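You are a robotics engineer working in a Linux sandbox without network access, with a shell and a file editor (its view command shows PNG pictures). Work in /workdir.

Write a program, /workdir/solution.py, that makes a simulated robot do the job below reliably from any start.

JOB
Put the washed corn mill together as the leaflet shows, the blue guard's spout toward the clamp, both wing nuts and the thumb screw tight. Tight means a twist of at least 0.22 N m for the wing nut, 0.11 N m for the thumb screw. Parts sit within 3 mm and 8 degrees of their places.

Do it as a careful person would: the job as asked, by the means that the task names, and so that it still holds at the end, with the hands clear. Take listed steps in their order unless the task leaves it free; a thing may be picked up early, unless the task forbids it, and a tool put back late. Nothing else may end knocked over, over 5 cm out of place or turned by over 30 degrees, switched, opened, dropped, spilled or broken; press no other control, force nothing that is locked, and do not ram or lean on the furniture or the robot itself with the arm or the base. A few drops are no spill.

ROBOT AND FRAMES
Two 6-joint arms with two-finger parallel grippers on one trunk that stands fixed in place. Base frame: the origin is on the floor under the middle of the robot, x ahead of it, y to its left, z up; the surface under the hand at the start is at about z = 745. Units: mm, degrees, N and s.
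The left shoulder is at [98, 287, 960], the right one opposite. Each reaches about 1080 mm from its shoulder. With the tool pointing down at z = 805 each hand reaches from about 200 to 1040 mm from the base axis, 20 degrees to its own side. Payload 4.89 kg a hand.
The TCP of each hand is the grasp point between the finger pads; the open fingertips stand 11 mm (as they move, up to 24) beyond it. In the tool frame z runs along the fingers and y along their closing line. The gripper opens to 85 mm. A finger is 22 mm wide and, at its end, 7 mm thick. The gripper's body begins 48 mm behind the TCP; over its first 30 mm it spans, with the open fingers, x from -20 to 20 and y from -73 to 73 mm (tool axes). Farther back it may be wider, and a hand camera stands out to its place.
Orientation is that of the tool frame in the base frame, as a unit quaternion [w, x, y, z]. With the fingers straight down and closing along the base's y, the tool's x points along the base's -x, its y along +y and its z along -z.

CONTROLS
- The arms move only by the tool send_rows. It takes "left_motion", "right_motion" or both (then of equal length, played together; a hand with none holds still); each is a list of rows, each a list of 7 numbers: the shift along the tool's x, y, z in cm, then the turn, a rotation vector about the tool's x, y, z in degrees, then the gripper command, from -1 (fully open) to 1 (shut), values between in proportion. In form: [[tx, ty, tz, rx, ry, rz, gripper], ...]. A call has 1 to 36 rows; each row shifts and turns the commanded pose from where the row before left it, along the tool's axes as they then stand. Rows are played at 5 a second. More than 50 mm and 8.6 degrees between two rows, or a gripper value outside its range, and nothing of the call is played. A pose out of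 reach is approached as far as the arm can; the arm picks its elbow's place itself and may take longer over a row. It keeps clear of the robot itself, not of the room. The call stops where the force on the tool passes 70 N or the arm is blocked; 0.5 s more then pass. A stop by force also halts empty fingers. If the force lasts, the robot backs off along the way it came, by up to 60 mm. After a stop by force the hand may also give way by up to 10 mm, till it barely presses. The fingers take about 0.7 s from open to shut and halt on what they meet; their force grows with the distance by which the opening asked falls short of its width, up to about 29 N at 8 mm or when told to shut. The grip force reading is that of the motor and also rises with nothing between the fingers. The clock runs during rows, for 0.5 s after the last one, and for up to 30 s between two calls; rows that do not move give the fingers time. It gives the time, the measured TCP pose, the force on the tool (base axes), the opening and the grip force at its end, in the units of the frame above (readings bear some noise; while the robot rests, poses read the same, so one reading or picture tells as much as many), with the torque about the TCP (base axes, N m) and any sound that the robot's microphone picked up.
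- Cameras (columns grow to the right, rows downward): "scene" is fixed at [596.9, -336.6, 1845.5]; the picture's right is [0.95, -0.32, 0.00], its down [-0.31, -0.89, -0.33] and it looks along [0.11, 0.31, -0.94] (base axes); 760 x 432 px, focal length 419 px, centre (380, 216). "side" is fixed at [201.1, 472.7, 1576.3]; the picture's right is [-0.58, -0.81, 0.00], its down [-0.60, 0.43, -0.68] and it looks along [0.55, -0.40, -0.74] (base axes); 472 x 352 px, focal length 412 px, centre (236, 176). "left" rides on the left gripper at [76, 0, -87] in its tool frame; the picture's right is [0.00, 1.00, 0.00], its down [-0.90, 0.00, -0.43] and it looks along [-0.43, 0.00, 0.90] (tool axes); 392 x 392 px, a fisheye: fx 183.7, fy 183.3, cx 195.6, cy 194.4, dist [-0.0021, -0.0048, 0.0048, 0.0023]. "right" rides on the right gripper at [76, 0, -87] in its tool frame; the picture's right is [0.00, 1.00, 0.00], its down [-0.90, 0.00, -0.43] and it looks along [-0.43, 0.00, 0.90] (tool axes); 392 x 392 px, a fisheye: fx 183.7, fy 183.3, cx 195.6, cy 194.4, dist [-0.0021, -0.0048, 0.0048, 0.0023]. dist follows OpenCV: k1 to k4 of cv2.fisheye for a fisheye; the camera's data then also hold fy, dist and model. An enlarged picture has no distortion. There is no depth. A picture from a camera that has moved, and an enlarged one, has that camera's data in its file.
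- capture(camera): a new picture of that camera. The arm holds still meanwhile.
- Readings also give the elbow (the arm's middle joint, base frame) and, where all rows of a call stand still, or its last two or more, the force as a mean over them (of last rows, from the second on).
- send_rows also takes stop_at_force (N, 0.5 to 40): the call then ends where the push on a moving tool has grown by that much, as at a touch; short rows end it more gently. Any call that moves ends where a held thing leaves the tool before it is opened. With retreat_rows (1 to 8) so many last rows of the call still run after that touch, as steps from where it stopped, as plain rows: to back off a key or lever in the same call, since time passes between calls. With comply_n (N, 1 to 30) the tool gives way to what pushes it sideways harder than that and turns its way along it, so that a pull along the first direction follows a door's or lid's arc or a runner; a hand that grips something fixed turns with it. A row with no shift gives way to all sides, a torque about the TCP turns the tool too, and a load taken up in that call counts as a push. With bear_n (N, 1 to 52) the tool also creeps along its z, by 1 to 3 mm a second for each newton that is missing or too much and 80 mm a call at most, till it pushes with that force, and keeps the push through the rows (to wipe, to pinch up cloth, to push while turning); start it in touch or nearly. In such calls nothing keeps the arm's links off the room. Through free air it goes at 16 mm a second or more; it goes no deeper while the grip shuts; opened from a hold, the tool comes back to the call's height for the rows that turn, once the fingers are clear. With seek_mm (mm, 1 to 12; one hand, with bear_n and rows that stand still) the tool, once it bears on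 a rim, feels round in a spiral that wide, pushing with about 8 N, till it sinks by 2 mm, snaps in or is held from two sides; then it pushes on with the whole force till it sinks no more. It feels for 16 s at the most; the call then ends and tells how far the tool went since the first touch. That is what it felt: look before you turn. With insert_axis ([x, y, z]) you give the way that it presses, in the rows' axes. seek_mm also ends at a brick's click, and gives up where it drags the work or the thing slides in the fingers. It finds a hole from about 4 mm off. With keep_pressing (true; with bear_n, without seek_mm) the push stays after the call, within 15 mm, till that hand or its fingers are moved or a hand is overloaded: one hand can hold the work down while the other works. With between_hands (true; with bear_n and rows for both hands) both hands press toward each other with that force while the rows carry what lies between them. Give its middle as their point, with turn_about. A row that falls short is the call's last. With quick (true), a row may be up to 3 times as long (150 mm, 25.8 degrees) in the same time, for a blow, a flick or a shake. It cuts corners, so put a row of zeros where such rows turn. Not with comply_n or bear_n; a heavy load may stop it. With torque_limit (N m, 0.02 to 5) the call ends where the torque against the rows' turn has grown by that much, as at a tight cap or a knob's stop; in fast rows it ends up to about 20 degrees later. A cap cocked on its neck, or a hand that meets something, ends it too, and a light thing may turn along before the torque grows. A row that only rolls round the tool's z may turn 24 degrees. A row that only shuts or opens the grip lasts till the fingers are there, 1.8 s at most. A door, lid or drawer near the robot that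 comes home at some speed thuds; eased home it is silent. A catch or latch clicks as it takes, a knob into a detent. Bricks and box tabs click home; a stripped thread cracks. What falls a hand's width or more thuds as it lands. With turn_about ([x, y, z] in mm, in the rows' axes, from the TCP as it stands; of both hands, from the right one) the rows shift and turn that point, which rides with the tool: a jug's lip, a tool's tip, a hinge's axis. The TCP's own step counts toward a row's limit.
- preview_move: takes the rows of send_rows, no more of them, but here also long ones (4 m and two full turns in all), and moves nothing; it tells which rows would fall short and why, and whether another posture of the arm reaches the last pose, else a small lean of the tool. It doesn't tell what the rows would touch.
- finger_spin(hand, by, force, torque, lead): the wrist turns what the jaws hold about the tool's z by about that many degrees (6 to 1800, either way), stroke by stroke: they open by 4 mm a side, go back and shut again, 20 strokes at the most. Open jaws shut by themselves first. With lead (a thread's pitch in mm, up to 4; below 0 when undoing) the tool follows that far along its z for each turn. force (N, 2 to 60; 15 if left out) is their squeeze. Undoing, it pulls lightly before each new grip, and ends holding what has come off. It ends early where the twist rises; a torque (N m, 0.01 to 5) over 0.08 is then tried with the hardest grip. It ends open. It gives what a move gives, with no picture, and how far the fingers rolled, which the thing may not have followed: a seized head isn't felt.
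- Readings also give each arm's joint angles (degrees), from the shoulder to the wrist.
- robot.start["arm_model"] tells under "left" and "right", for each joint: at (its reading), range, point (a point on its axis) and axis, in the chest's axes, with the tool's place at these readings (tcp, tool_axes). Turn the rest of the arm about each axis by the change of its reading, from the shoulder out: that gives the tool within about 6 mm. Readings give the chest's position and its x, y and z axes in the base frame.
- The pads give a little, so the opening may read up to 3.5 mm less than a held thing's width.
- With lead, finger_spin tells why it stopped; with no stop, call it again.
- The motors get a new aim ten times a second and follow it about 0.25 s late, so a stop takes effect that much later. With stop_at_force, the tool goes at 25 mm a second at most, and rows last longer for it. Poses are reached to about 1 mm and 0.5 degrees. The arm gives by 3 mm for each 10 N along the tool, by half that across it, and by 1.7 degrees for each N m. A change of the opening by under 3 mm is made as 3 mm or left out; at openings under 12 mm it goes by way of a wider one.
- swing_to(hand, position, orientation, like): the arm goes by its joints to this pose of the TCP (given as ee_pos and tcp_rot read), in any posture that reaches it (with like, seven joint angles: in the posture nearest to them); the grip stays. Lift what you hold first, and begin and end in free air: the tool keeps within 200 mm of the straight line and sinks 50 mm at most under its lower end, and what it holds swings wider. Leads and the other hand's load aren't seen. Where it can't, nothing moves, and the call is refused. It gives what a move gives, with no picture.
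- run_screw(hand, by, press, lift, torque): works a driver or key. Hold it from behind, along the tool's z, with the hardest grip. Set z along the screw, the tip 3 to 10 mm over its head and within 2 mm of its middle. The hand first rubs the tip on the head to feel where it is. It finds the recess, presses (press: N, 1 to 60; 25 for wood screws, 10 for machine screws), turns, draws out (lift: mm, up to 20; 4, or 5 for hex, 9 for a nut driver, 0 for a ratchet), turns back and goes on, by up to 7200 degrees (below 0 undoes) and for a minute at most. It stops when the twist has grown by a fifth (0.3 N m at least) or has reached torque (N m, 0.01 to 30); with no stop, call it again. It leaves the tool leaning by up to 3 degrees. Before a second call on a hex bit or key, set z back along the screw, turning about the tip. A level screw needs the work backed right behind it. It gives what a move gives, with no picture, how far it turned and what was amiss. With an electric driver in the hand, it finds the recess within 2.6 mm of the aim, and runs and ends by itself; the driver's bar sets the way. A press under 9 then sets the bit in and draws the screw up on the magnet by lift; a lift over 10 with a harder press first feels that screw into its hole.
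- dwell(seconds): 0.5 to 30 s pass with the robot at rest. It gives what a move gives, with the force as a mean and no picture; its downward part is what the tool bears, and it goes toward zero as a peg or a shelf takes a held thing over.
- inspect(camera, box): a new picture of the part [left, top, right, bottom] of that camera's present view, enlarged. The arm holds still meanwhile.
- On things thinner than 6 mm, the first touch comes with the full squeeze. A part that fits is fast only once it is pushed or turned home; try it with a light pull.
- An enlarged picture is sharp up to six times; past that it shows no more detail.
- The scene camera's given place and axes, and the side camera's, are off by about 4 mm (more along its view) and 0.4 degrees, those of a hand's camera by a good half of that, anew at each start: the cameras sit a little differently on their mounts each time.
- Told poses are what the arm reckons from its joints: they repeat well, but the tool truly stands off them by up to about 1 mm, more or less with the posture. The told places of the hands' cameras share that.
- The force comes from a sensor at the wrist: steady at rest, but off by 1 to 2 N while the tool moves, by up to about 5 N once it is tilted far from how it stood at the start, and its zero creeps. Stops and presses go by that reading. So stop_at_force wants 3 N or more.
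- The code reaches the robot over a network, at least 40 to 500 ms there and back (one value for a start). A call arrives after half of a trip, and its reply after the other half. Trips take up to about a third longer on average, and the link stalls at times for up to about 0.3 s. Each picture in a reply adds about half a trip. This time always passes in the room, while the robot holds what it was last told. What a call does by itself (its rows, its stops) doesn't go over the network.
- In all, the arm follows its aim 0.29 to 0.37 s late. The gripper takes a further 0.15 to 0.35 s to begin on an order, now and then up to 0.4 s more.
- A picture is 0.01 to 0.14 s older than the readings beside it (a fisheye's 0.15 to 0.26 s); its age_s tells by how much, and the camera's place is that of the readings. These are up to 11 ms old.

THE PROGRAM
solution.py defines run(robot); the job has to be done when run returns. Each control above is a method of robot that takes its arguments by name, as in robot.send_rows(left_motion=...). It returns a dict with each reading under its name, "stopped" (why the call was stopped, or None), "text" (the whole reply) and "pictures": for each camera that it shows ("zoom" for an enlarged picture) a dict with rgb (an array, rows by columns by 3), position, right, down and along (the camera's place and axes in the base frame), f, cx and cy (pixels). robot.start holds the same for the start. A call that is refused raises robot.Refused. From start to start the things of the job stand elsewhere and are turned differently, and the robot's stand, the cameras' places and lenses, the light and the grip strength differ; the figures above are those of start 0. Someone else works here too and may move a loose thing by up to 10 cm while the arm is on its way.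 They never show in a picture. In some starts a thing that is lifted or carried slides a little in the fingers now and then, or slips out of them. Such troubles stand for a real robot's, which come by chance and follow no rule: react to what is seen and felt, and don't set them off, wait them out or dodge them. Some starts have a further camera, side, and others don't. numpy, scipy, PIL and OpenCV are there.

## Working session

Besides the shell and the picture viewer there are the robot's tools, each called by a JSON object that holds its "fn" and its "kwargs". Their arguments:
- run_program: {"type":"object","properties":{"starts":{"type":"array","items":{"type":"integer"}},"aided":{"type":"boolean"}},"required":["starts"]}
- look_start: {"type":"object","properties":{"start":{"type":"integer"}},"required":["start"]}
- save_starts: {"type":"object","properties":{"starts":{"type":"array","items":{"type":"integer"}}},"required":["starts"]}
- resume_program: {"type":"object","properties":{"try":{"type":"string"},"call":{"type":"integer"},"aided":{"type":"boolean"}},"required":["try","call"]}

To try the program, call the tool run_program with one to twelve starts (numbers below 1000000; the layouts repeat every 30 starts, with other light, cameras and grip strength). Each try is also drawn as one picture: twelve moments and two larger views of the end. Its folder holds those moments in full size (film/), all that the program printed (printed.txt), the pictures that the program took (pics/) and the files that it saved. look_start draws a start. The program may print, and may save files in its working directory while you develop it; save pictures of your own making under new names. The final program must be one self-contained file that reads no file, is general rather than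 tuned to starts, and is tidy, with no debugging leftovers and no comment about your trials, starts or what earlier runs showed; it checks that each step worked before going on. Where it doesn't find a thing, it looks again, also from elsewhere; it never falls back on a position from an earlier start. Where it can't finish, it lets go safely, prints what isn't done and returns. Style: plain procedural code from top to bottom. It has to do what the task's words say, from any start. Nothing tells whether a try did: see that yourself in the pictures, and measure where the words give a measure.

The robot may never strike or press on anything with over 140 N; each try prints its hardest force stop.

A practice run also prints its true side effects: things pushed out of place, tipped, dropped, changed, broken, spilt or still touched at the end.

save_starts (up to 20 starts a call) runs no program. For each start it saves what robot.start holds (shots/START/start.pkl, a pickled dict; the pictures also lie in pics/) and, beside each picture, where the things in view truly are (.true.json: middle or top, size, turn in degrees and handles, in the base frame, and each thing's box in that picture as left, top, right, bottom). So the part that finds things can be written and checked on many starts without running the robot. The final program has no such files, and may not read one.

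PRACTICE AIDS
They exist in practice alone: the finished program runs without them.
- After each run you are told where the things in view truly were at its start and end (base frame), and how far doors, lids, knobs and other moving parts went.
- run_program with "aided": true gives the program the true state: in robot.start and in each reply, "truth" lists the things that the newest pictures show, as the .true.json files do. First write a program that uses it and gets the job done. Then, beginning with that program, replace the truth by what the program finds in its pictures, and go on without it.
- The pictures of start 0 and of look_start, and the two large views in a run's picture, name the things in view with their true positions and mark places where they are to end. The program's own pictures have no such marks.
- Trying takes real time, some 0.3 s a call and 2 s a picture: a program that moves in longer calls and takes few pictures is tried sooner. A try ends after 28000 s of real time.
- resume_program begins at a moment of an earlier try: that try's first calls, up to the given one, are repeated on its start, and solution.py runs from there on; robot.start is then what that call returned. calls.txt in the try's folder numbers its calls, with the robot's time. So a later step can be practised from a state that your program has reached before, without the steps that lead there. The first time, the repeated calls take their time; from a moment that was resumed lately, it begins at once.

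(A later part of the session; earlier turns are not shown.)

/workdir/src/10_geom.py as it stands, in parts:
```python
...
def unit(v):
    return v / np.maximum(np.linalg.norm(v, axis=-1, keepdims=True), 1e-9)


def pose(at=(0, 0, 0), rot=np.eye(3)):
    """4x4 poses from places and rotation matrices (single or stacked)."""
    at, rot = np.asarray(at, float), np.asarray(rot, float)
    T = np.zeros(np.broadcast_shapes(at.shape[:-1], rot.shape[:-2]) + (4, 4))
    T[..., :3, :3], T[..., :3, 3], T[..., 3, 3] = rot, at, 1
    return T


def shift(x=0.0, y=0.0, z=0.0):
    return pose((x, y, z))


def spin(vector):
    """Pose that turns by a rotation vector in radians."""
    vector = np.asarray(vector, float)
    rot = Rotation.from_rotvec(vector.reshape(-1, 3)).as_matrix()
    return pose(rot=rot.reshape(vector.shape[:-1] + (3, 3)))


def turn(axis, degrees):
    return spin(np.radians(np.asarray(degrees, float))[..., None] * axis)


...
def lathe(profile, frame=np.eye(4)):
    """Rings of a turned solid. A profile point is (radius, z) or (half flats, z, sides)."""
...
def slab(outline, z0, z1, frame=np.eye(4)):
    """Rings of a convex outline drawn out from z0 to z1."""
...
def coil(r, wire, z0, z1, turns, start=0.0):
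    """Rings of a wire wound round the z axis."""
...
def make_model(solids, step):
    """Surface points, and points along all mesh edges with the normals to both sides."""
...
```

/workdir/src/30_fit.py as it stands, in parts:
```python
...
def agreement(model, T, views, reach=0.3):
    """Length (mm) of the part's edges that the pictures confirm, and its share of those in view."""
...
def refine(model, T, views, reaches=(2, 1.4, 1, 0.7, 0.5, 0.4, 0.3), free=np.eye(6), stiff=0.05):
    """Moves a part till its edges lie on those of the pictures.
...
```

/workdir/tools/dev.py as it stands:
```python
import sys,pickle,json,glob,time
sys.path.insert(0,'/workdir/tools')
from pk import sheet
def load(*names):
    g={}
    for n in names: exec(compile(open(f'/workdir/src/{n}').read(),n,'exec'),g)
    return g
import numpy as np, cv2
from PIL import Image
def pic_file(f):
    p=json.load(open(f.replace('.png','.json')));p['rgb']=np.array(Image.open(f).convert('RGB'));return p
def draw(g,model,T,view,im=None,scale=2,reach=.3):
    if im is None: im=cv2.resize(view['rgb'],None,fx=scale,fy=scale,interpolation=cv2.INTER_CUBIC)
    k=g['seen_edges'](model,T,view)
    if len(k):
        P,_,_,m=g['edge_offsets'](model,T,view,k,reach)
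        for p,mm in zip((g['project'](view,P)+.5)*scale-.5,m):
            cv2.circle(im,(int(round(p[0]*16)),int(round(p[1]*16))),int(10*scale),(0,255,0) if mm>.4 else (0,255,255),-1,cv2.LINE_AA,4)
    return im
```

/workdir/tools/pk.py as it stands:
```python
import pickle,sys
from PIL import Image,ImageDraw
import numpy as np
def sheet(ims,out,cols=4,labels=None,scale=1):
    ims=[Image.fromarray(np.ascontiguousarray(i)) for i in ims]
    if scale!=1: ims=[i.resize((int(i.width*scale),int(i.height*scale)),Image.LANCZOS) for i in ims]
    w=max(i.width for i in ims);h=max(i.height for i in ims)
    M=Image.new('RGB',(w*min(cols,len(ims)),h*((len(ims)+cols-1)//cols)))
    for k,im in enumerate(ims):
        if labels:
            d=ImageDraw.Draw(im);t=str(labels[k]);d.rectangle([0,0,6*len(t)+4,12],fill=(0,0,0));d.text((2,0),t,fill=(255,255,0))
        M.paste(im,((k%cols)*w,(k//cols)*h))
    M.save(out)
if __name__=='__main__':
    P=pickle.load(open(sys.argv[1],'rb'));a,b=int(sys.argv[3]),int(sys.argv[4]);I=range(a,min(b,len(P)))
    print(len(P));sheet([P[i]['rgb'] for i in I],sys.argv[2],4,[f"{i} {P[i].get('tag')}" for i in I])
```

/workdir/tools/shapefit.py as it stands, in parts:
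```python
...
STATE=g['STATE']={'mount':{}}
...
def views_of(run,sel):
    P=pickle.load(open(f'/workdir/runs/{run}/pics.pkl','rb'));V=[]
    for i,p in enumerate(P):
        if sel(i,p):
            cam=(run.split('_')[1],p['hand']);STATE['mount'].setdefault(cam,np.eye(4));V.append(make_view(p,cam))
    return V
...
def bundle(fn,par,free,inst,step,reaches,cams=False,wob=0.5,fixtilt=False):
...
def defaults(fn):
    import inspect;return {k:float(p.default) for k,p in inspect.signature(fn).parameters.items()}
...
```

View /workdir/tmp/a.png

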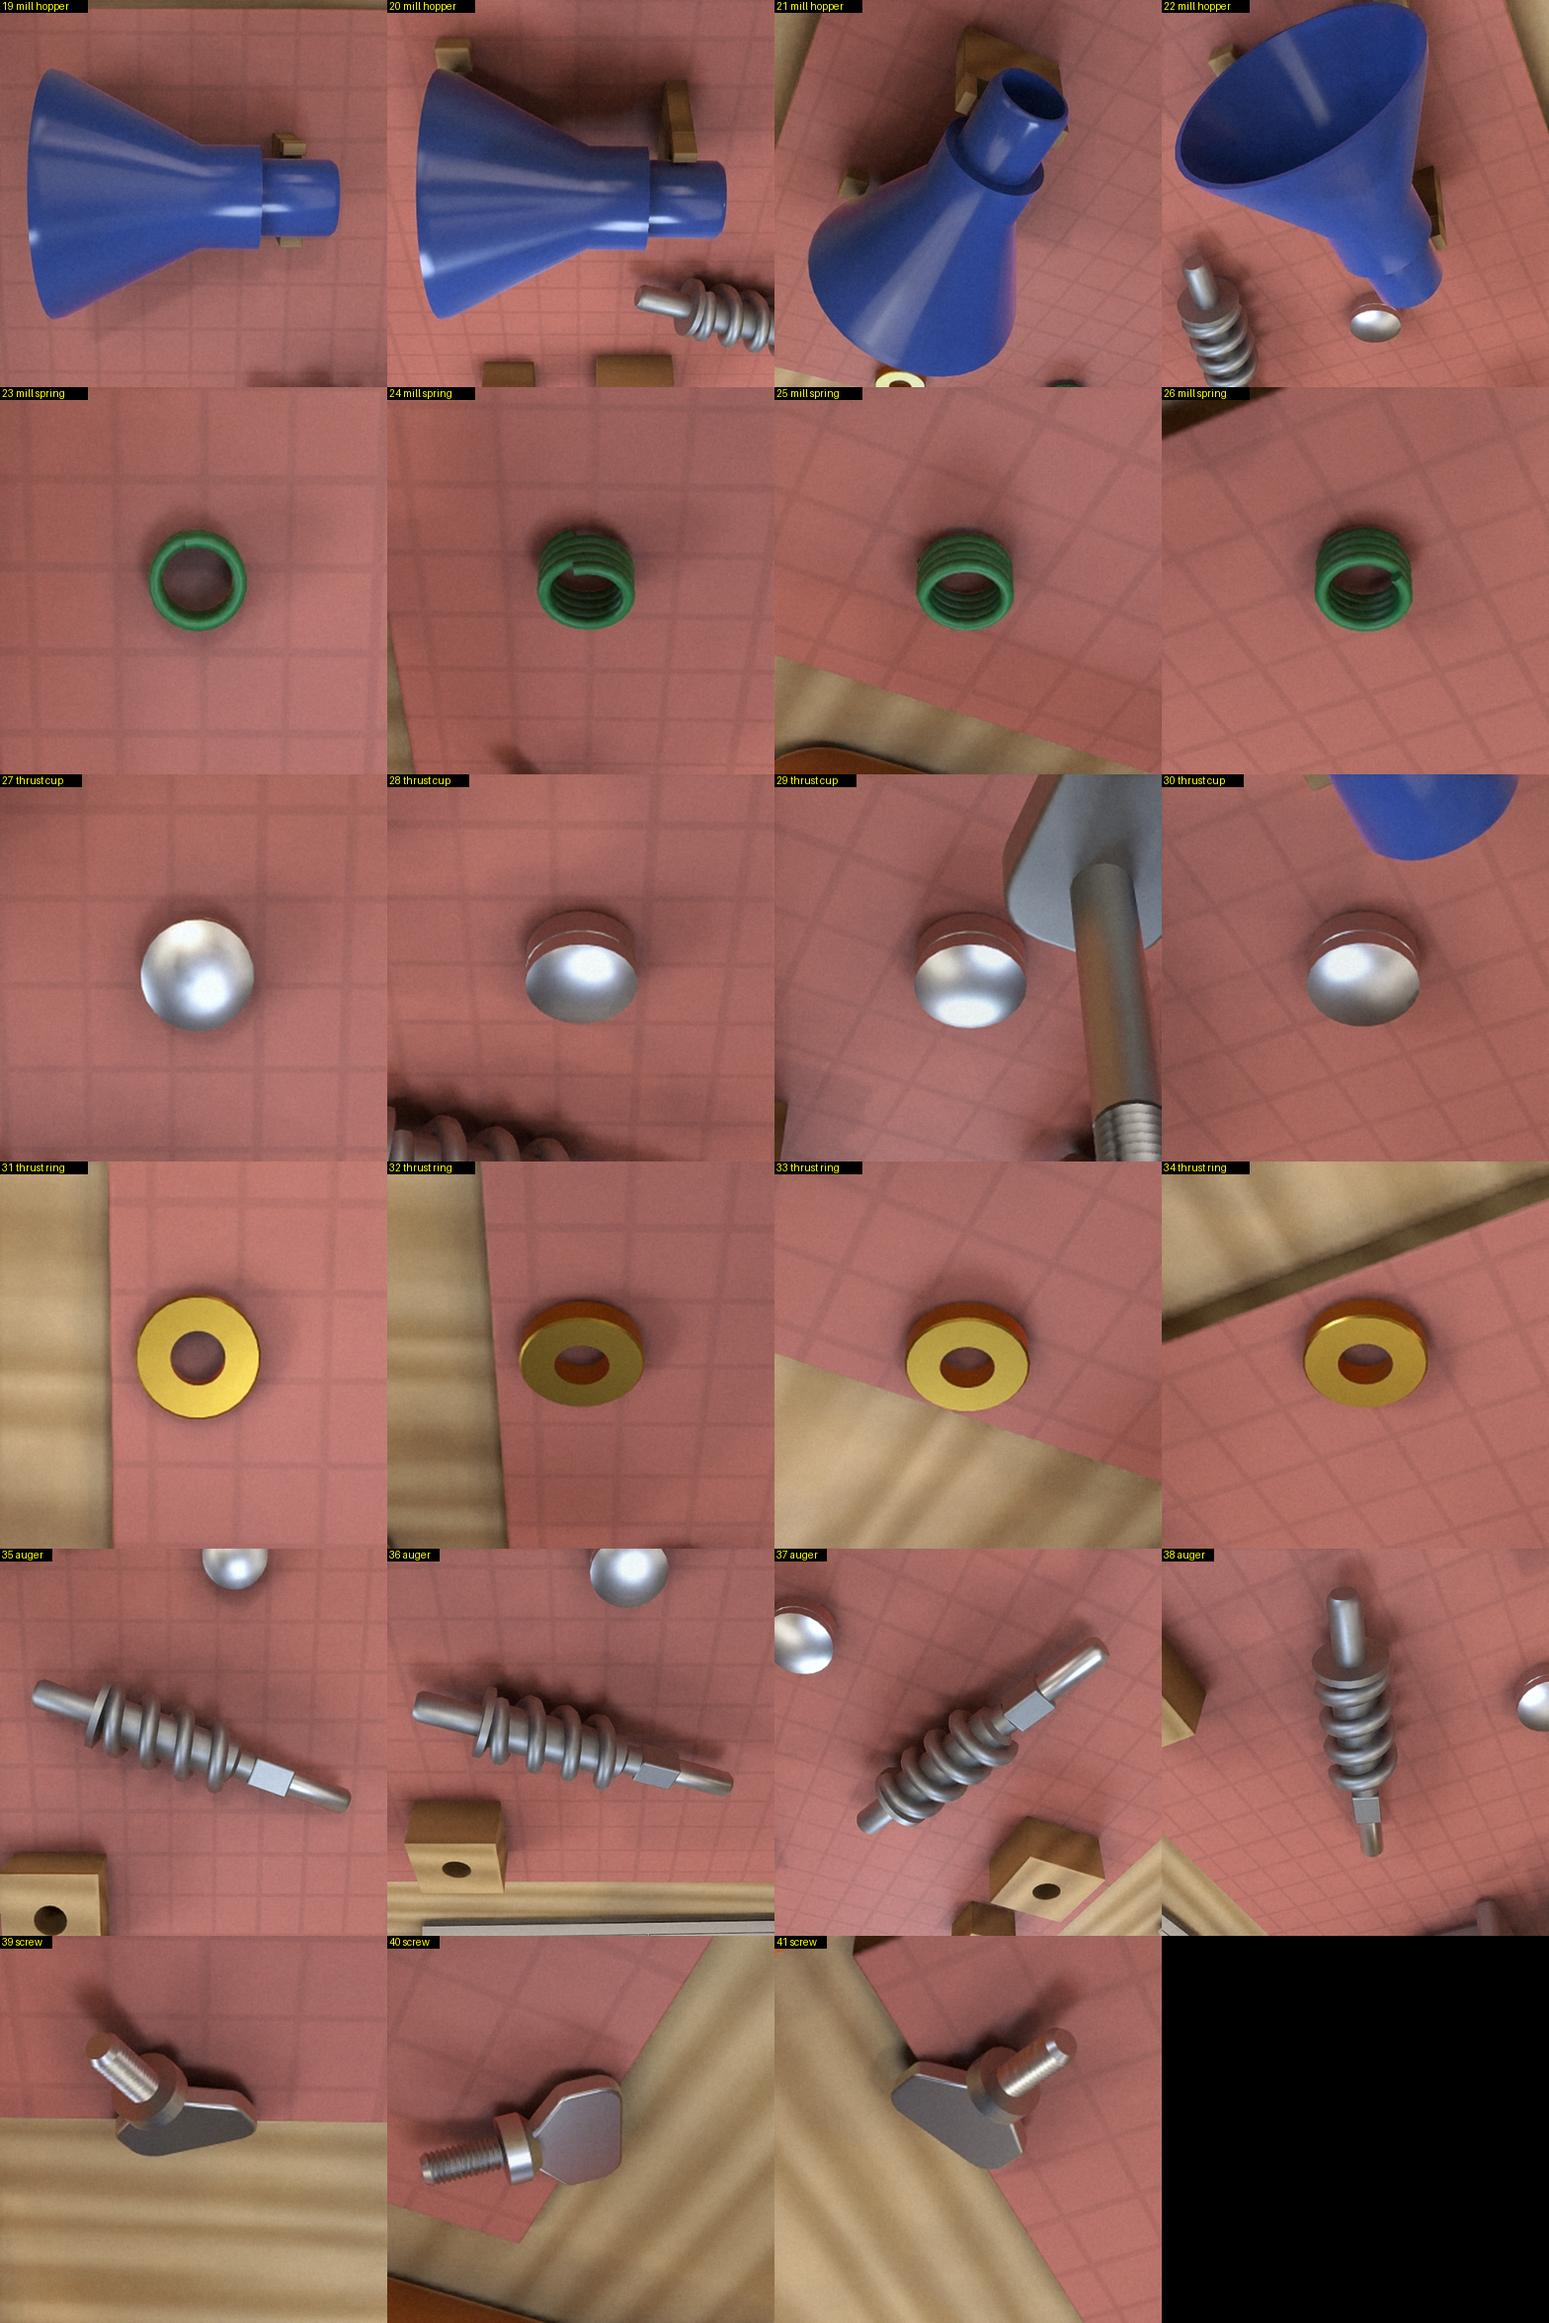

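View /workdir/tmp/b.png

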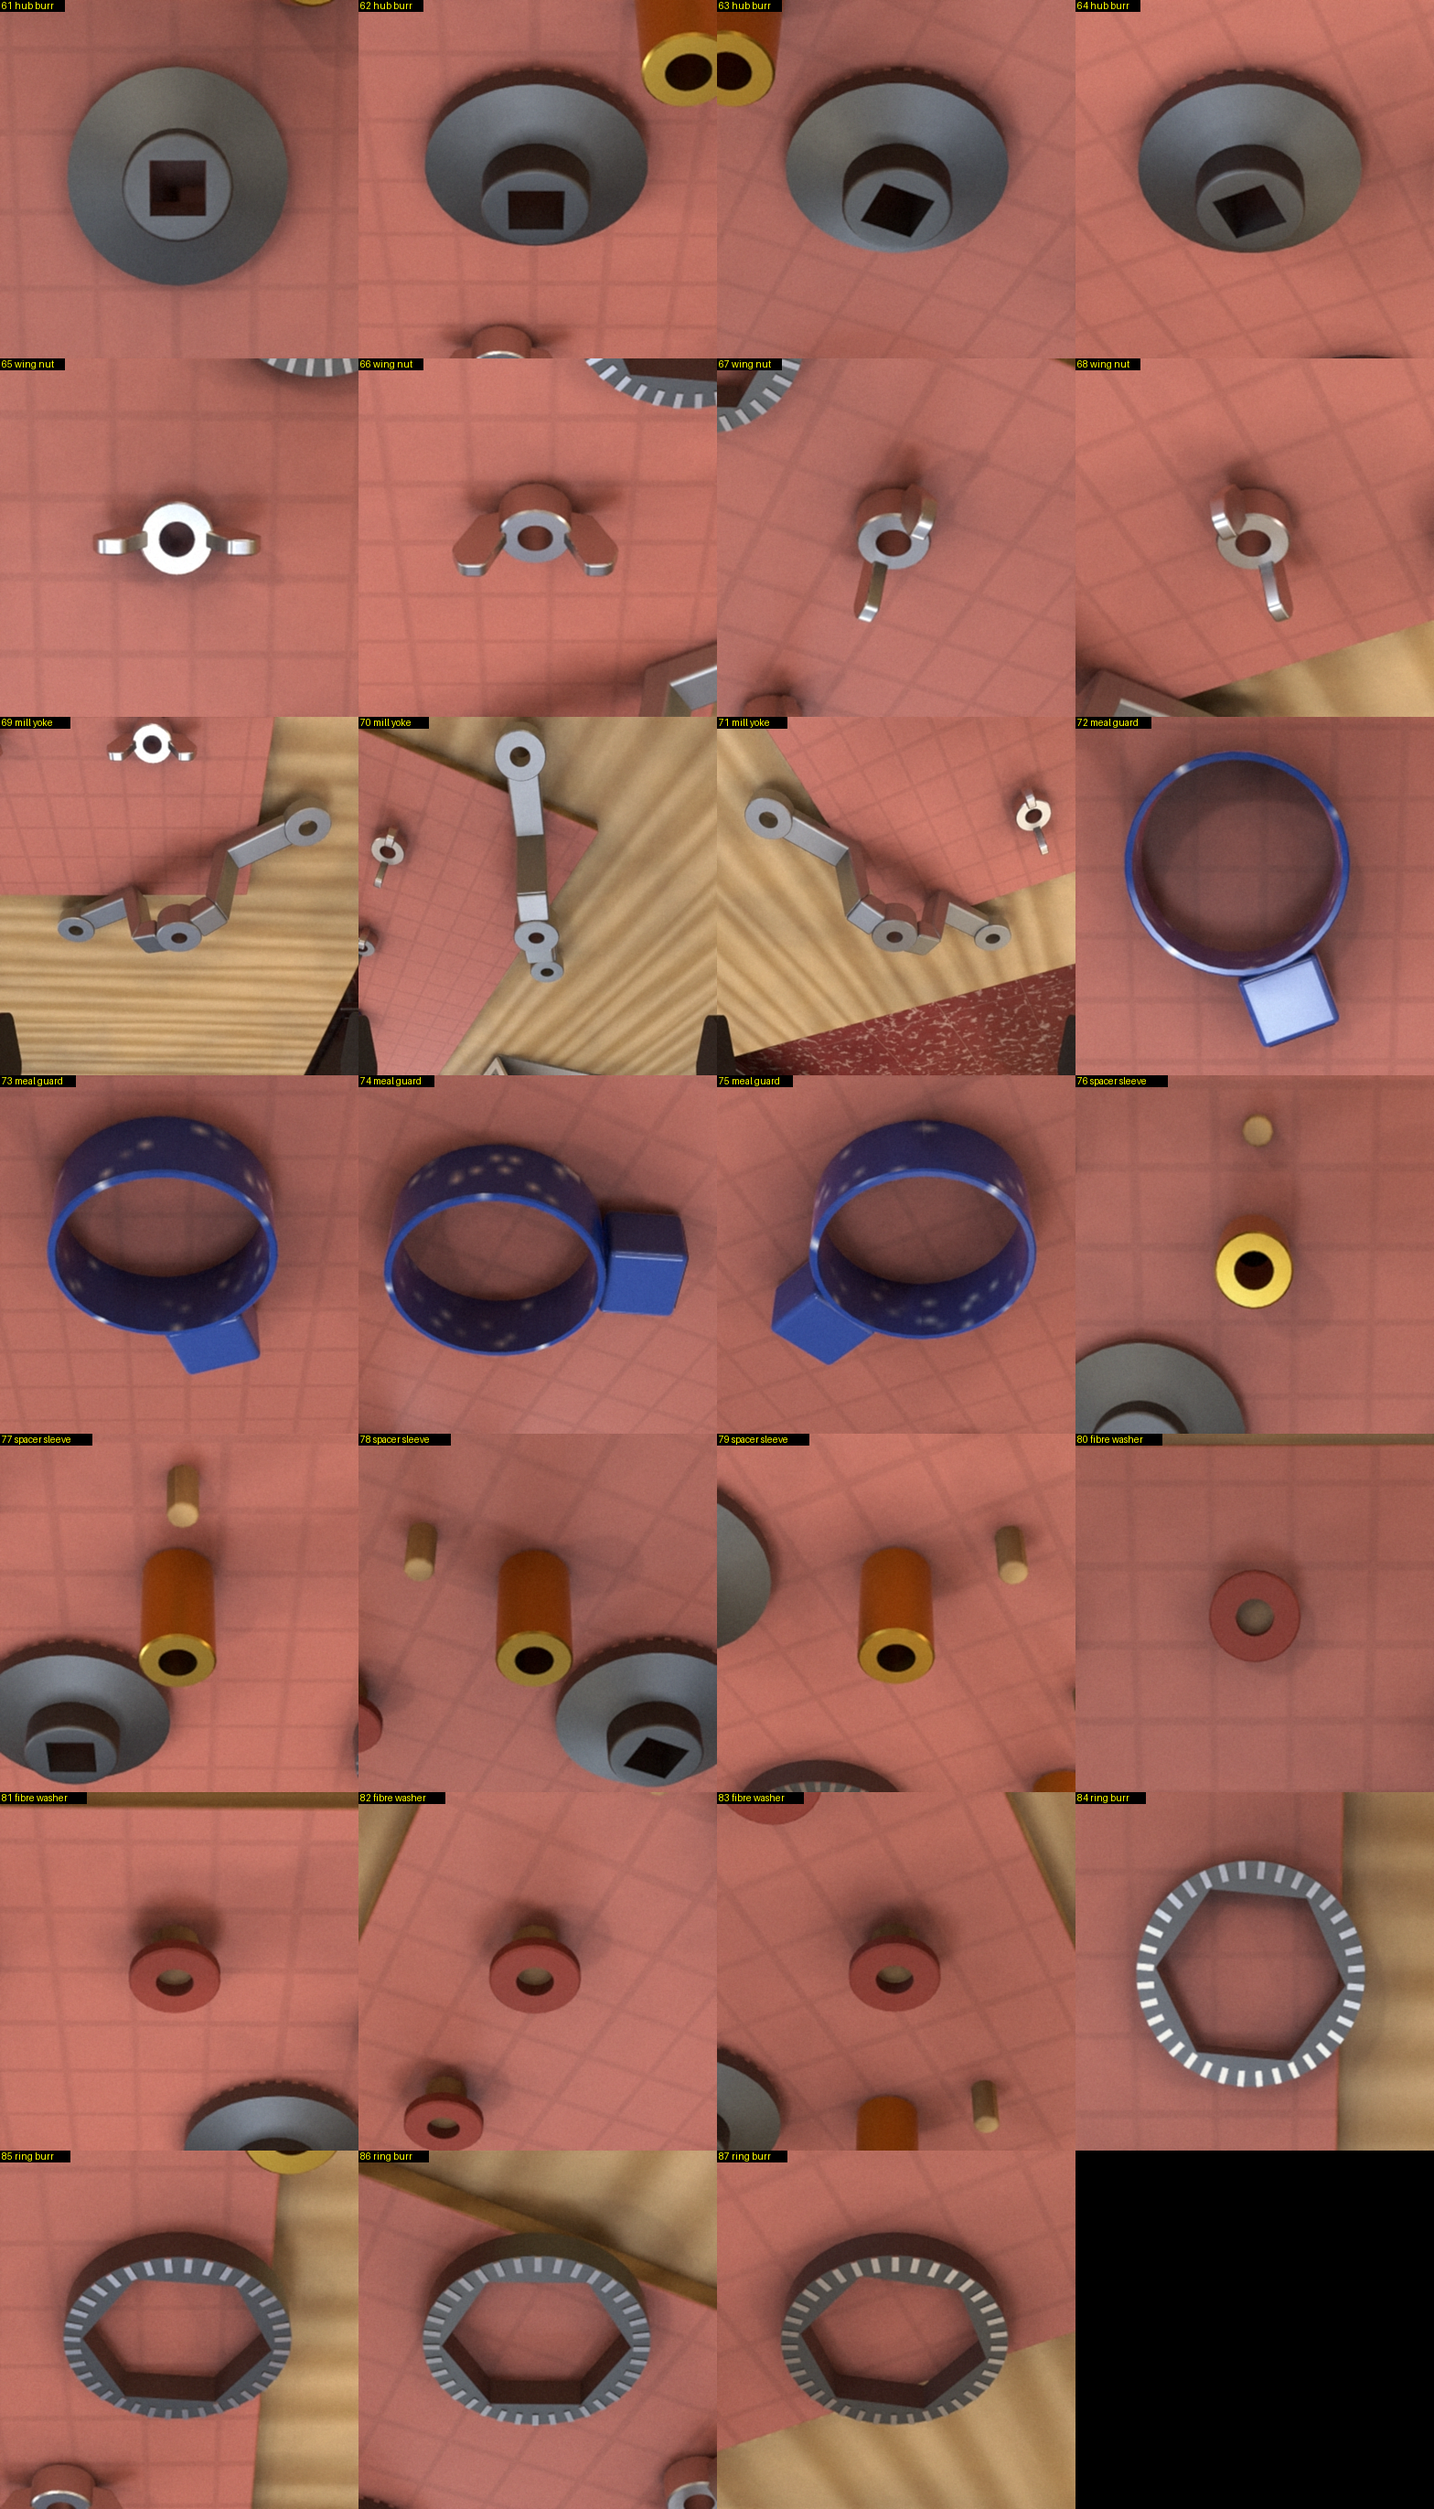

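```bash
cd /workdir; cat > tmp/v3.py <<'EOF'
from shapefit import *
M=STATE['mount']
for k,(t,r) in {('start16','left'):([-0.9,1.3,2.1],[.14,.43,-.11]),('start16','right'):([1.2,.3,.3],[.06,-.15,-.42]),('start9','left'):([-.8,.1,-2.6],[.02,-.18,.24]),('start9','right'):([-1.8,-.2,.1],[0,.22,.09])}.items():
    M[k]=pose(t)@spin(np.radians(r))
A=lambda tag:views_of('006_start16',lambda i,p:p['tag']==tag)
B=lambda tag:views_of('006_start9',lambda i,p:p['tag']==tag)
P=lambda x,y,z,yaw=0:pose([x,y,z])@turn(Z,yaw)
out=[]
def go(fn,inst,fixed=(),re=(3,2,2,1.5,1,1,.7,.5,.4,.3,.3,.25),show=(0,1),step=.6,**k):
    par=defaults(fn);bundle.__globals__['print']=lambda *a:None
    bundle(fn,par,[],inst,step,re[:4],fixtilt=k.get('fixtilt',False));bundle.__globals__['print']=print
    m=bundle(fn,par,[n for n in par if n not in fixed],inst,step,re[4:],wob=.3,**k)
    A=[(T,v) for T,V in inst for v in V]
    for i in show: out.append(draw(g,m,*A[i],scale=1.0))
if __name__=='__main__':
  go(hub,[[P(785,260,754,-90),A('hub burr')],[P(884,271,754,-89),B('hub burr')]],('h',),fixtilt=True,show=(1,))
  go(ring,[[P(798,368,754,54),A('ring burr')],[P(902,385,754,-49),B('ring burr')]],fixtilt=True,show=(1,))
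  go(guard,[[P(841,136,754,-159)@shift(10.5),A('meal guard')],[P(896,177,754,-179)@shift(10.5),B('meal guard')]],fixtilt=True,show=(2,))
  go(tring,[[P(768,-450,754),A('thrust ring')],[P(1017,-357,754),B('thrust ring')]],fixtilt=True,show=(1,))
  go(sleeve,[[P(735,289,754),A('spacer sleeve')],[P(828,398,754),B('spacer sleeve')]],fixtilt=True,show=(1,))
  go(washer,[[P(705,230,764),A('fibre washer')],[P(804,240,764),B('fibre washer')]],fixtilt=True,show=(1,))
  go(spring,[[P(856,-422,754),A('mill spring')],[P(963,-390,754),B('mill spring')]],fixtilt=True,show=(1,))
  go(cup,[[P(770,-175,754),A('thrust cup')]],('ri','d'),fixtilt=True,show=(1,))
  go(nut,[[P(863,335,754,-90),A('wing nut')],[P(961,348,754,-89),B('wing nut')]],fixtilt=True,show=(1,2))
  go(yoke,[[P(947,347,754,-149),A('mill yoke')],[P(1048,377,754,-13),B('mill yoke')]],fixtilt=True,show=(0,1),step=1)
  go(hopper,[[P(730,-231,796)@turn(X,90),A('mill hopper')],[P(837,-221,796)@turn(X,90),B('mill hopper')]],show=(0,2,3),step=1)
  sheet(out,'tmp/a.png',4)
EOF
time ./py tmp/v3.py
```

```text
hub {'r': 26.99, 'z0': 0.85, 'z1': 5.86, 'c': 13.0, 'cz': 9.98, 'b': 12.93, 'h': 19.0, 'sq': 6.48}
  at [785.4 260.3 754.5] yaw -90.0 tilt 0.00 agree 1548 0.84 wob [0.09 0.05 0.03]
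  at [883.3 269.7 753.6] yaw -89.2 tilt 0.00 agree 1461 0.78 wob [0.12 0.04 0.03]
ring {'r': 26.97, 'h': 8.52, 'hx': 19.52}
  at [798.6 368.4 754.5] yaw 54.4 tilt 0.00 agree 1523 0.81 wob [0.14 0.1  0.05]
  at [901.6 383.  753.9] yaw -49.3 tilt 0.00 agree 1202 0.83 wob [0.01 0.08 0.04]
guard {'r': 30.32, 'ri': 28.27, 'h': 21.55, 'x0': 30.51, 'x1': 51.87, 'w': 11.76, 'z0': -0.08, 'z1': 18.5}
  at [831.5 132.2 754.5] yaw -159.4 tilt 0.00 agree 2158 0.78 wob [0.09 0.09 0.07]
  at [884.6 174.7 753.7] yaw -179.2 tilt 0.00 agree 1684 0.80 wob [0.04 0.03 0.02]
tring {'r': 13.67, 'ri': 6.08, 'h': 5.9}
  at [ 767.4 -450.9  753.4] yaw -1.3 tilt 0.00 agree 624 0.82 wob [0.01 0.01 0.01]
  at [1016.9 -357.   754. ] yaw 2.6 tilt 0.00 agree 301 0.76 wob [0.02 0.02 0.02]
sleeve {'r': 8.86, 'ri': 4.37, 'h': 29.27}
  at [735.6 289.1 754.7] yaw -0.9 tilt 0.00 agree 528 0.83 wob [0.01 0.01 0.01]
  at [827.3 395.9 754.3] yaw 1.4 tilt 0.00 agree 536 0.85 wob [0.03 0.02 0.01]
washer {'r': 11.0, 'ri': 4.38, 'h': 3.05}
  at [705.4 230.2 764.9] yaw -6.5 tilt 0.00 agree 504 0.84 wob [0.04 0.02 0.01]
  at [803.8 238.5 764. ] yaw -9.6 tilt 0.00 agree 481 0.80 wob [0.03 0.01 0.01]
spring {'r': 10.91, 'ri': 8.4, 'h': 12.79, 'z0': 1.19}
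  at [ 855.6 -422.8  753.1] yaw -20.5 tilt 0.00 agree 791 0.63 wob [0.02 0.02 0.02]
  at [ 963.2 -390.2  753.7] yaw -20.5 tilt 0.00 agree 490 0.51 wob [0.01 0.   0.01]
cup {'r': 12.47, 'ri': 6.0, 'd': 7.0, 'h': 11.64, 't': 13.0}
  at [ 769.5 -176.3  752.5] yaw -0.1 tilt 0.00 agree 396 0.74 wob [0.03 0.02 0.01]
nut {'r': 8.52, 'ri': 4.2, 'h': 10.07, 'w': 1.75, 'x0': 7.51, 'z0': 2.34, 'x1': 14.06, 'z1': 4.14, 'x2': 19.79, 'z2': 15.15, 'x3': 17.99, 'z3': 20.22, 'x4': 11.99, 'z4': 20.66, 'z5': 10.81}
  at [863.5 335.1 754.4] yaw -89.9 tilt 0.00 agree 649 0.68 wob [0.04 0.   0.01]
  at [960.2 345.7 753.5] yaw -89.2 tilt 0.00 agree 516 0.71 wob [0.03 0.02 0.03]
yoke {'er': 11.82, 'ei': 4.37, 'eh': 9.29, 'w': 7.49, 't': 7.15, 'y0': 35.37, 'y1': 25.88, 'z1': 44.51, 'y2': 24.63, 'z2': 47.08, 'cr': 11.68, 'ci': 3.88, 'c0': 36.91, 'c1': 50.46, 'y3': 20.25, 'z3': 35.97, 'y4': 16.8, 'z4': 37.22, 'y5': 28.53}
  at [947.7 347.3 754.8] yaw -149.2 tilt 0.00 agree 1943 0.64 wob [0.02 0.03 0.03]
  at [1047.5  375.1  754.3] yaw -13.1 tilt 0.00 agree 778 0.72 wob [0. 0. 0.]
hopper {'r0': 13.39, 'ri': 12.27, 'l0': 25.56, 'r1': 17.92, 'l1': 45.0, 'R': 43.24, 'L': 95.64, 'Ri': 41.11}
  at [ 729.4 -232.6  796.7] yaw -0.1 tilt 91.22 agree 1704 0.70 wob [0.03 0.06 0.04]
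  at [ 836.3 -220.3  797.3] yaw 1.2 tilt 91.42 agree 1592 0.65 wob [0.07 0.04 0.03]
real	0m19.294s
user	0m19.036s
sys	0m0.243s
```

View /workdir/tmp/a.png

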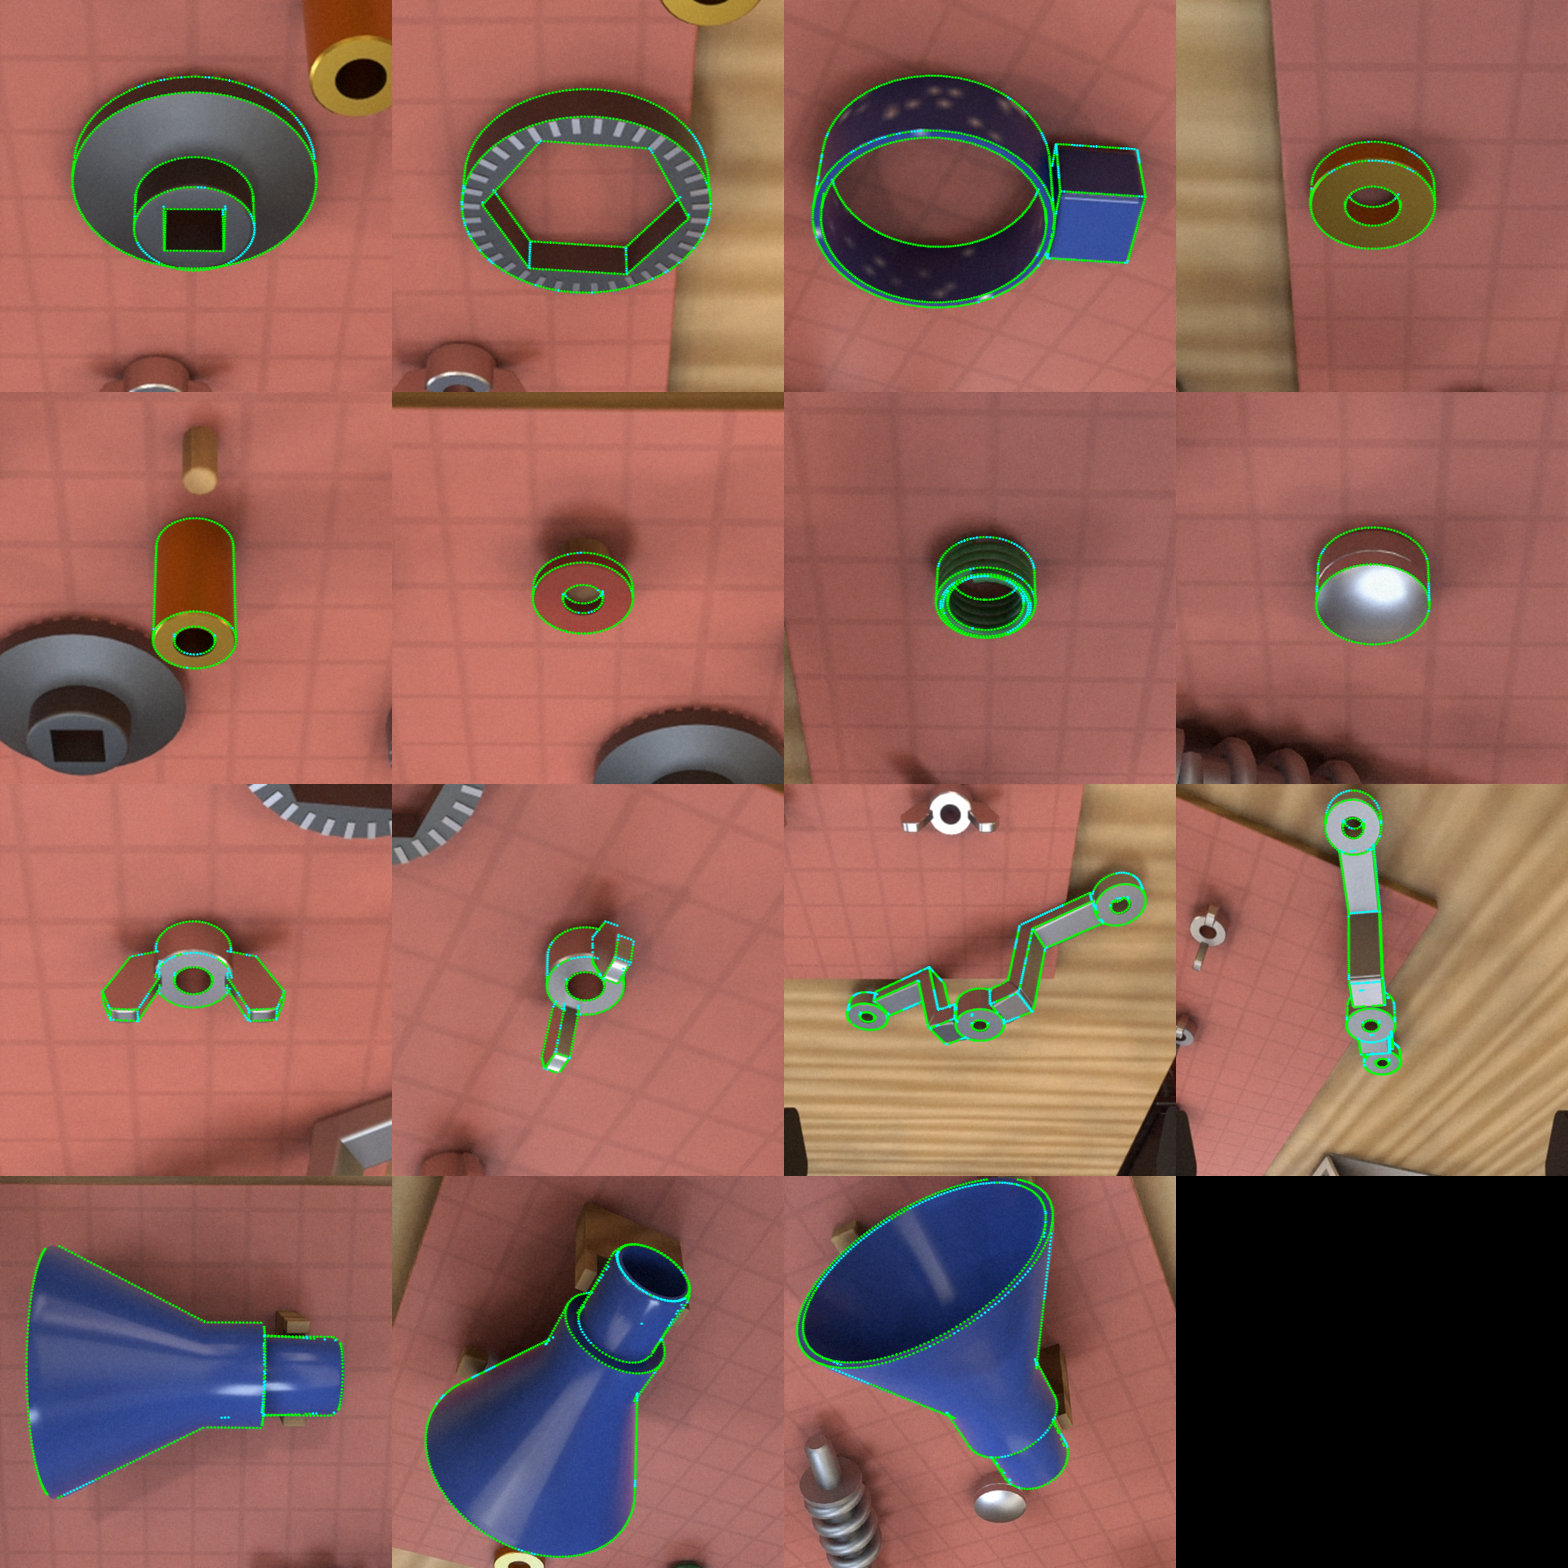

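```bash
cd /workdir; ./py - <<'EOF'
from dev import *
P=pickle.load(open('runs/006_start9/pics.pkl','rb')); Q=pickle.load(open('runs/006_start16/pics.pkl','rb'))
ims=[P[i]['rgb'] for i in range(25,33)]+[P[54]['rgb'],Q[69]['rgb'],Q[71]['rgb'],Q[35]['rgb']]
sheet(ims,'tmp/a.png',4)
import cv2
sheet([Q[69]['rgb'][150:330,40:380],Q[71]['rgb'][60:280,10:350]],'tmp/b.png',1,scale=3)
EOF
```

```text
(no output)
```

View /workdir/tmp/a.png

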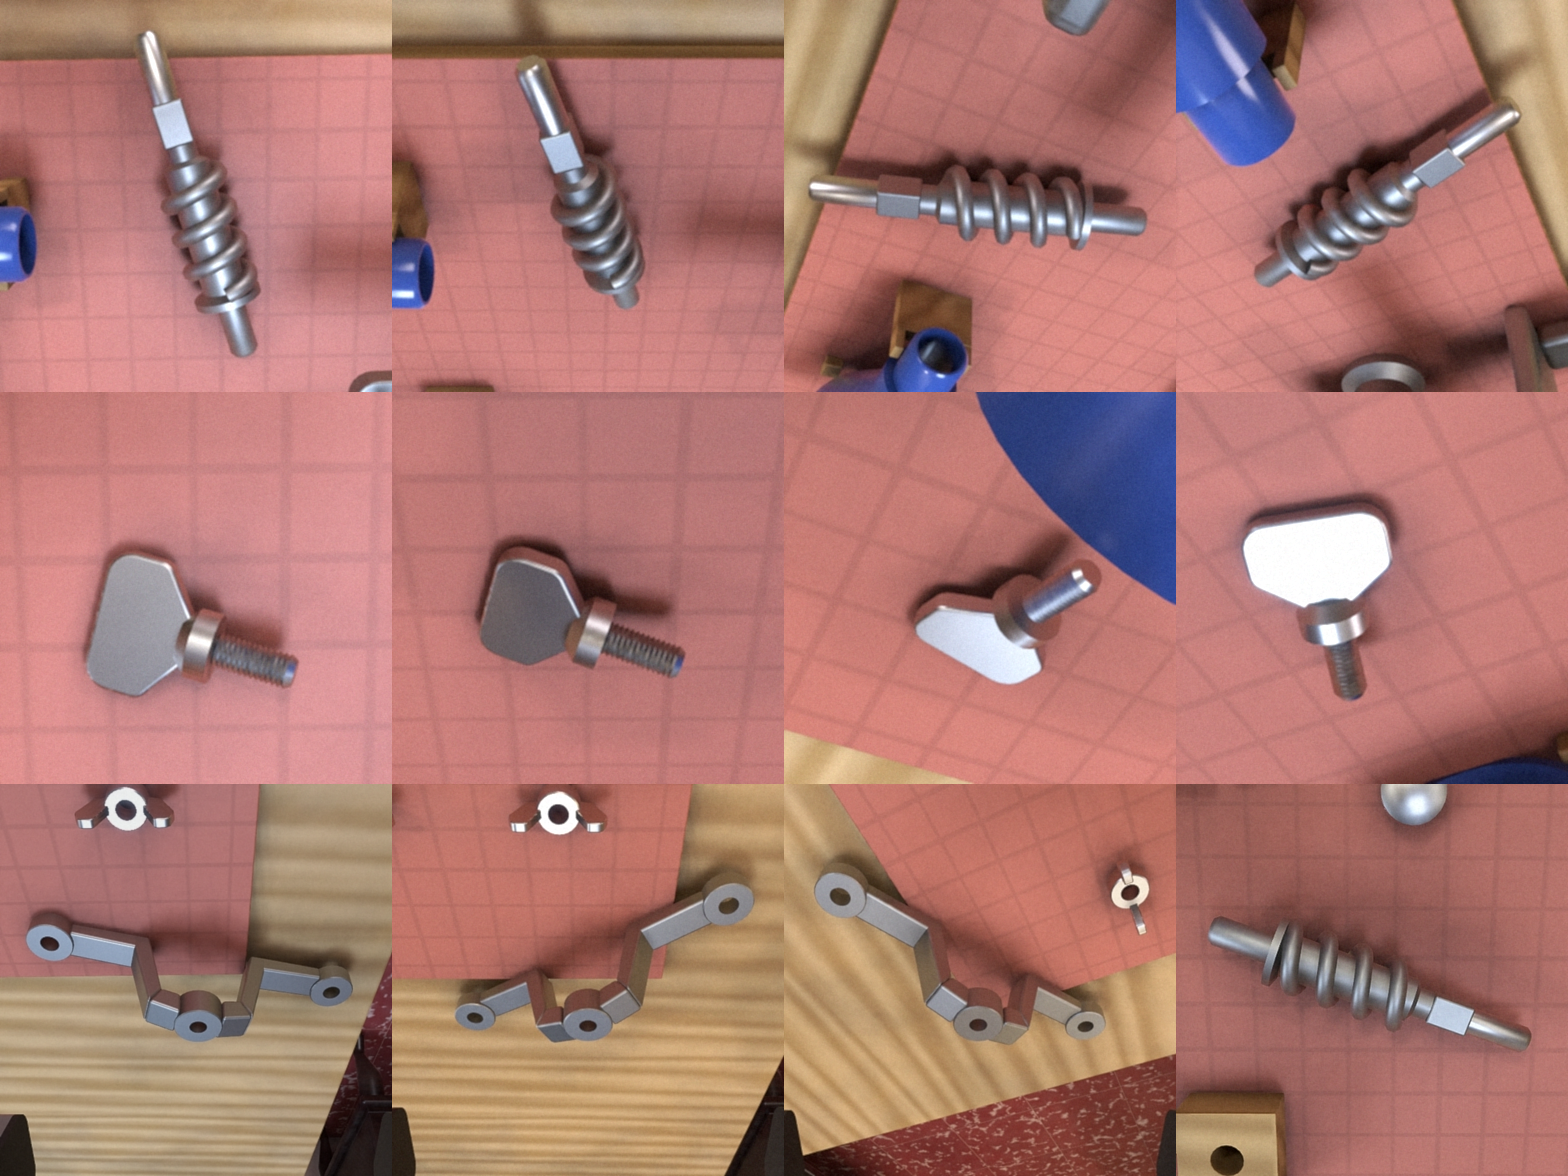

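```bash
cd /workdir; cat > tmp/v4.py <<'EOF'
import sys; sys.path.insert(0,'tmp')
from v3 import *
def frame(a,b,xdir):
    z=unit(b-a); x=unit(xdir-z*(z@xdir)); return pose(a,np.c_[x,np.cross(z,x),z])
V=B('screw'); tip=tri(list(zip(V,[(294,281),(289,273),(301,186),(174,303)]))); c1=tri(list(zip(V[:2],[(118,165),(108,168)])));c2=tri(list(zip(V[:2],[(92,285),(95,252)])))
print(tip,c1,c2); T1=frame(tip,(c1+c2)/2-[0,0,2.5],c1-c2)
W=A('screw'); tip2=tri(list(zip(W,[(102,112),(38,237),(289,108)])));d1=tri([(W[0],(250,200)),(W[1],(232,158))]);d2=tri([(W[0],(150,222)),(W[1],(228,248))]);print(tip2,d1,d2)
T2=frame(tip2,(d1+d2)/2-[0,0,2.5],d1-d2)
def screw(sr=3.9,sl=21,cr=8.5,ch=27,w=2.5,x0=6,x1=17,z1=37,x2=17,z2=46,x3=13,z3=51):
    o=[(x0,ch),(x1,z1),(x2,z2),(x3,z3)]
    return [lathe([(0,0),(sr-1,0),(sr,1),(sr,sl),(cr,sl),(cr,ch),(0,ch)]),slab(o+[(-x,z) for x,z in o[::-1]],-w,w,XZ)]
go(screw,[[T1,V],[T2,W]],show=(0,1,2,3,4,5),re=(3,2,2,1.5,1.5,1.5,1,1,.7,.5,.4,.3,.3,.25))
V=B('auger'); a=tri(list(zip(V,[(245,352),(236,303),(361,222),(87,280)])));b=tri(list(zip(V,[(148,33),(138,62),(27,188),(338,112)])));print(a,b,np.linalg.norm(a-b))
W=A('auger'); a2=tri(list(zip(W,[(36,143),(28,158),(90,282),(183,45)])));b2=tri(list(zip(W,[(354,256),(348,238),(332,98),(213,307)])));print(a2,b2,np.linalg.norm(a2-b2))
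def auger(pr=6,pl=26,dr=14.5,dz=29,core=9,cz=86,nr=5.8,sq=6,s0=93,s1=109,tr=5.5,L=134,hr=11.3,wire=3.2,h0=32,h1=82,turns=3.6,st=0):
    return [lathe([(0,0),(pr-1,0),(pr,2),(pr,pl),(dr,pl),(dr,dz),(core,dz),(core,cz),(nr,cz+1),(nr,s0),(sq,s0,4),(sq,s1,4),(tr,s1),(tr,L-3),(tr-1.5,L),(0,L)]),coil(hr,wire,h0,h1,turns,st)]
I=[]
for (p,q,vs) in ((a,b,V),(a2,b2,W)):
    m=make_model(auger()[:1],.8); R=[]
    for r in range(0,90,15):
        T=refine(m,frame(p,q,Z)@turn(Z,r),vs); R.append((agreement(m,T,vs)[0],r,T))
    s,r,T=max(R,key=lambda t:t[0]); print([(round(x[0]),x[1]) for x in R]); I.append([T,vs])
    R=[]
    for tu in (3.6,-3.6,3.85,-3.85):
      for st in range(0,360,30):
        m=make_model(auger(turns=tu,st=st)[1:],1.0); R.append((round(agreement(m,T,vs,.7)[0]),tu,st))
    print(sorted(R)[::-1][:6])
pickle.dump([T for T,_ in I],open('tmp/aug.pkl','wb'))
sheet(out,'tmp/a.png',3)
EOF
time ./py tmp/v4.py
```

```text
[ 846.51941198 -368.37708288  767.9647465 ] [ 822.57425656 -407.7141106   758.5746345 ] [ 850.14182518 -413.15948896  758.09796647]
[ 930.53121701 -442.78292243  766.75846005] [ 962.93957561 -411.40150304  757.74968407] [ 972.87016368 -434.89585478  757.464991  ]
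screw {'sr': 3.66, 'sl': 18.51, 'cr': 8.05, 'ch': 23.62, 'w': 2.04, 'x0': 3.27, 'x1': 15.51, 'z1': 32.99, 'x2': 15.4, 'z2': 42.08, 'x3': 12.16, 'z3': 47.98}
  at [ 847.1 -367.8  766.8] yaw 165.2 tilt 103.72 agree 606 0.56 wob [0.03 0.03 0.02]
  at [ 929.6 -443.   767.5] yaw 115.9 tilt 107.38 agree 502 0.60 wob [0.02 0.02 0.02]
[ 891.11599548 -138.39904674  769.75919067] [ 762.99563345 -177.18421307  769.55949441] 133.86245243914638
[ 820.72535283 -254.38834455  769.55931869] [ 865.95025151 -127.0212719   768.24089413] 135.16434774130695
[(871, 0), (871, 15), (856, 30), (784, 45), (846, 60), (869, 75)]
[(747, 3.6, 0), (686, 3.85, 330), (685, 3.6, 30), (643, 3.85, 300), (619, 3.85, 0), (591, 3.6, 330)]
[(787, 0), (779, 15), (774, 30), (733, 45), (761, 60), (775, 75)]
[(925, 3.6, 270), (827, 3.6, 300), (764, 3.85, 240), (757, 3.85, 210), (703, 3.85, 270), (698, 3.6, 240)]
real	0m5.429s
user	0m5.341s
sys	0m0.084s
```

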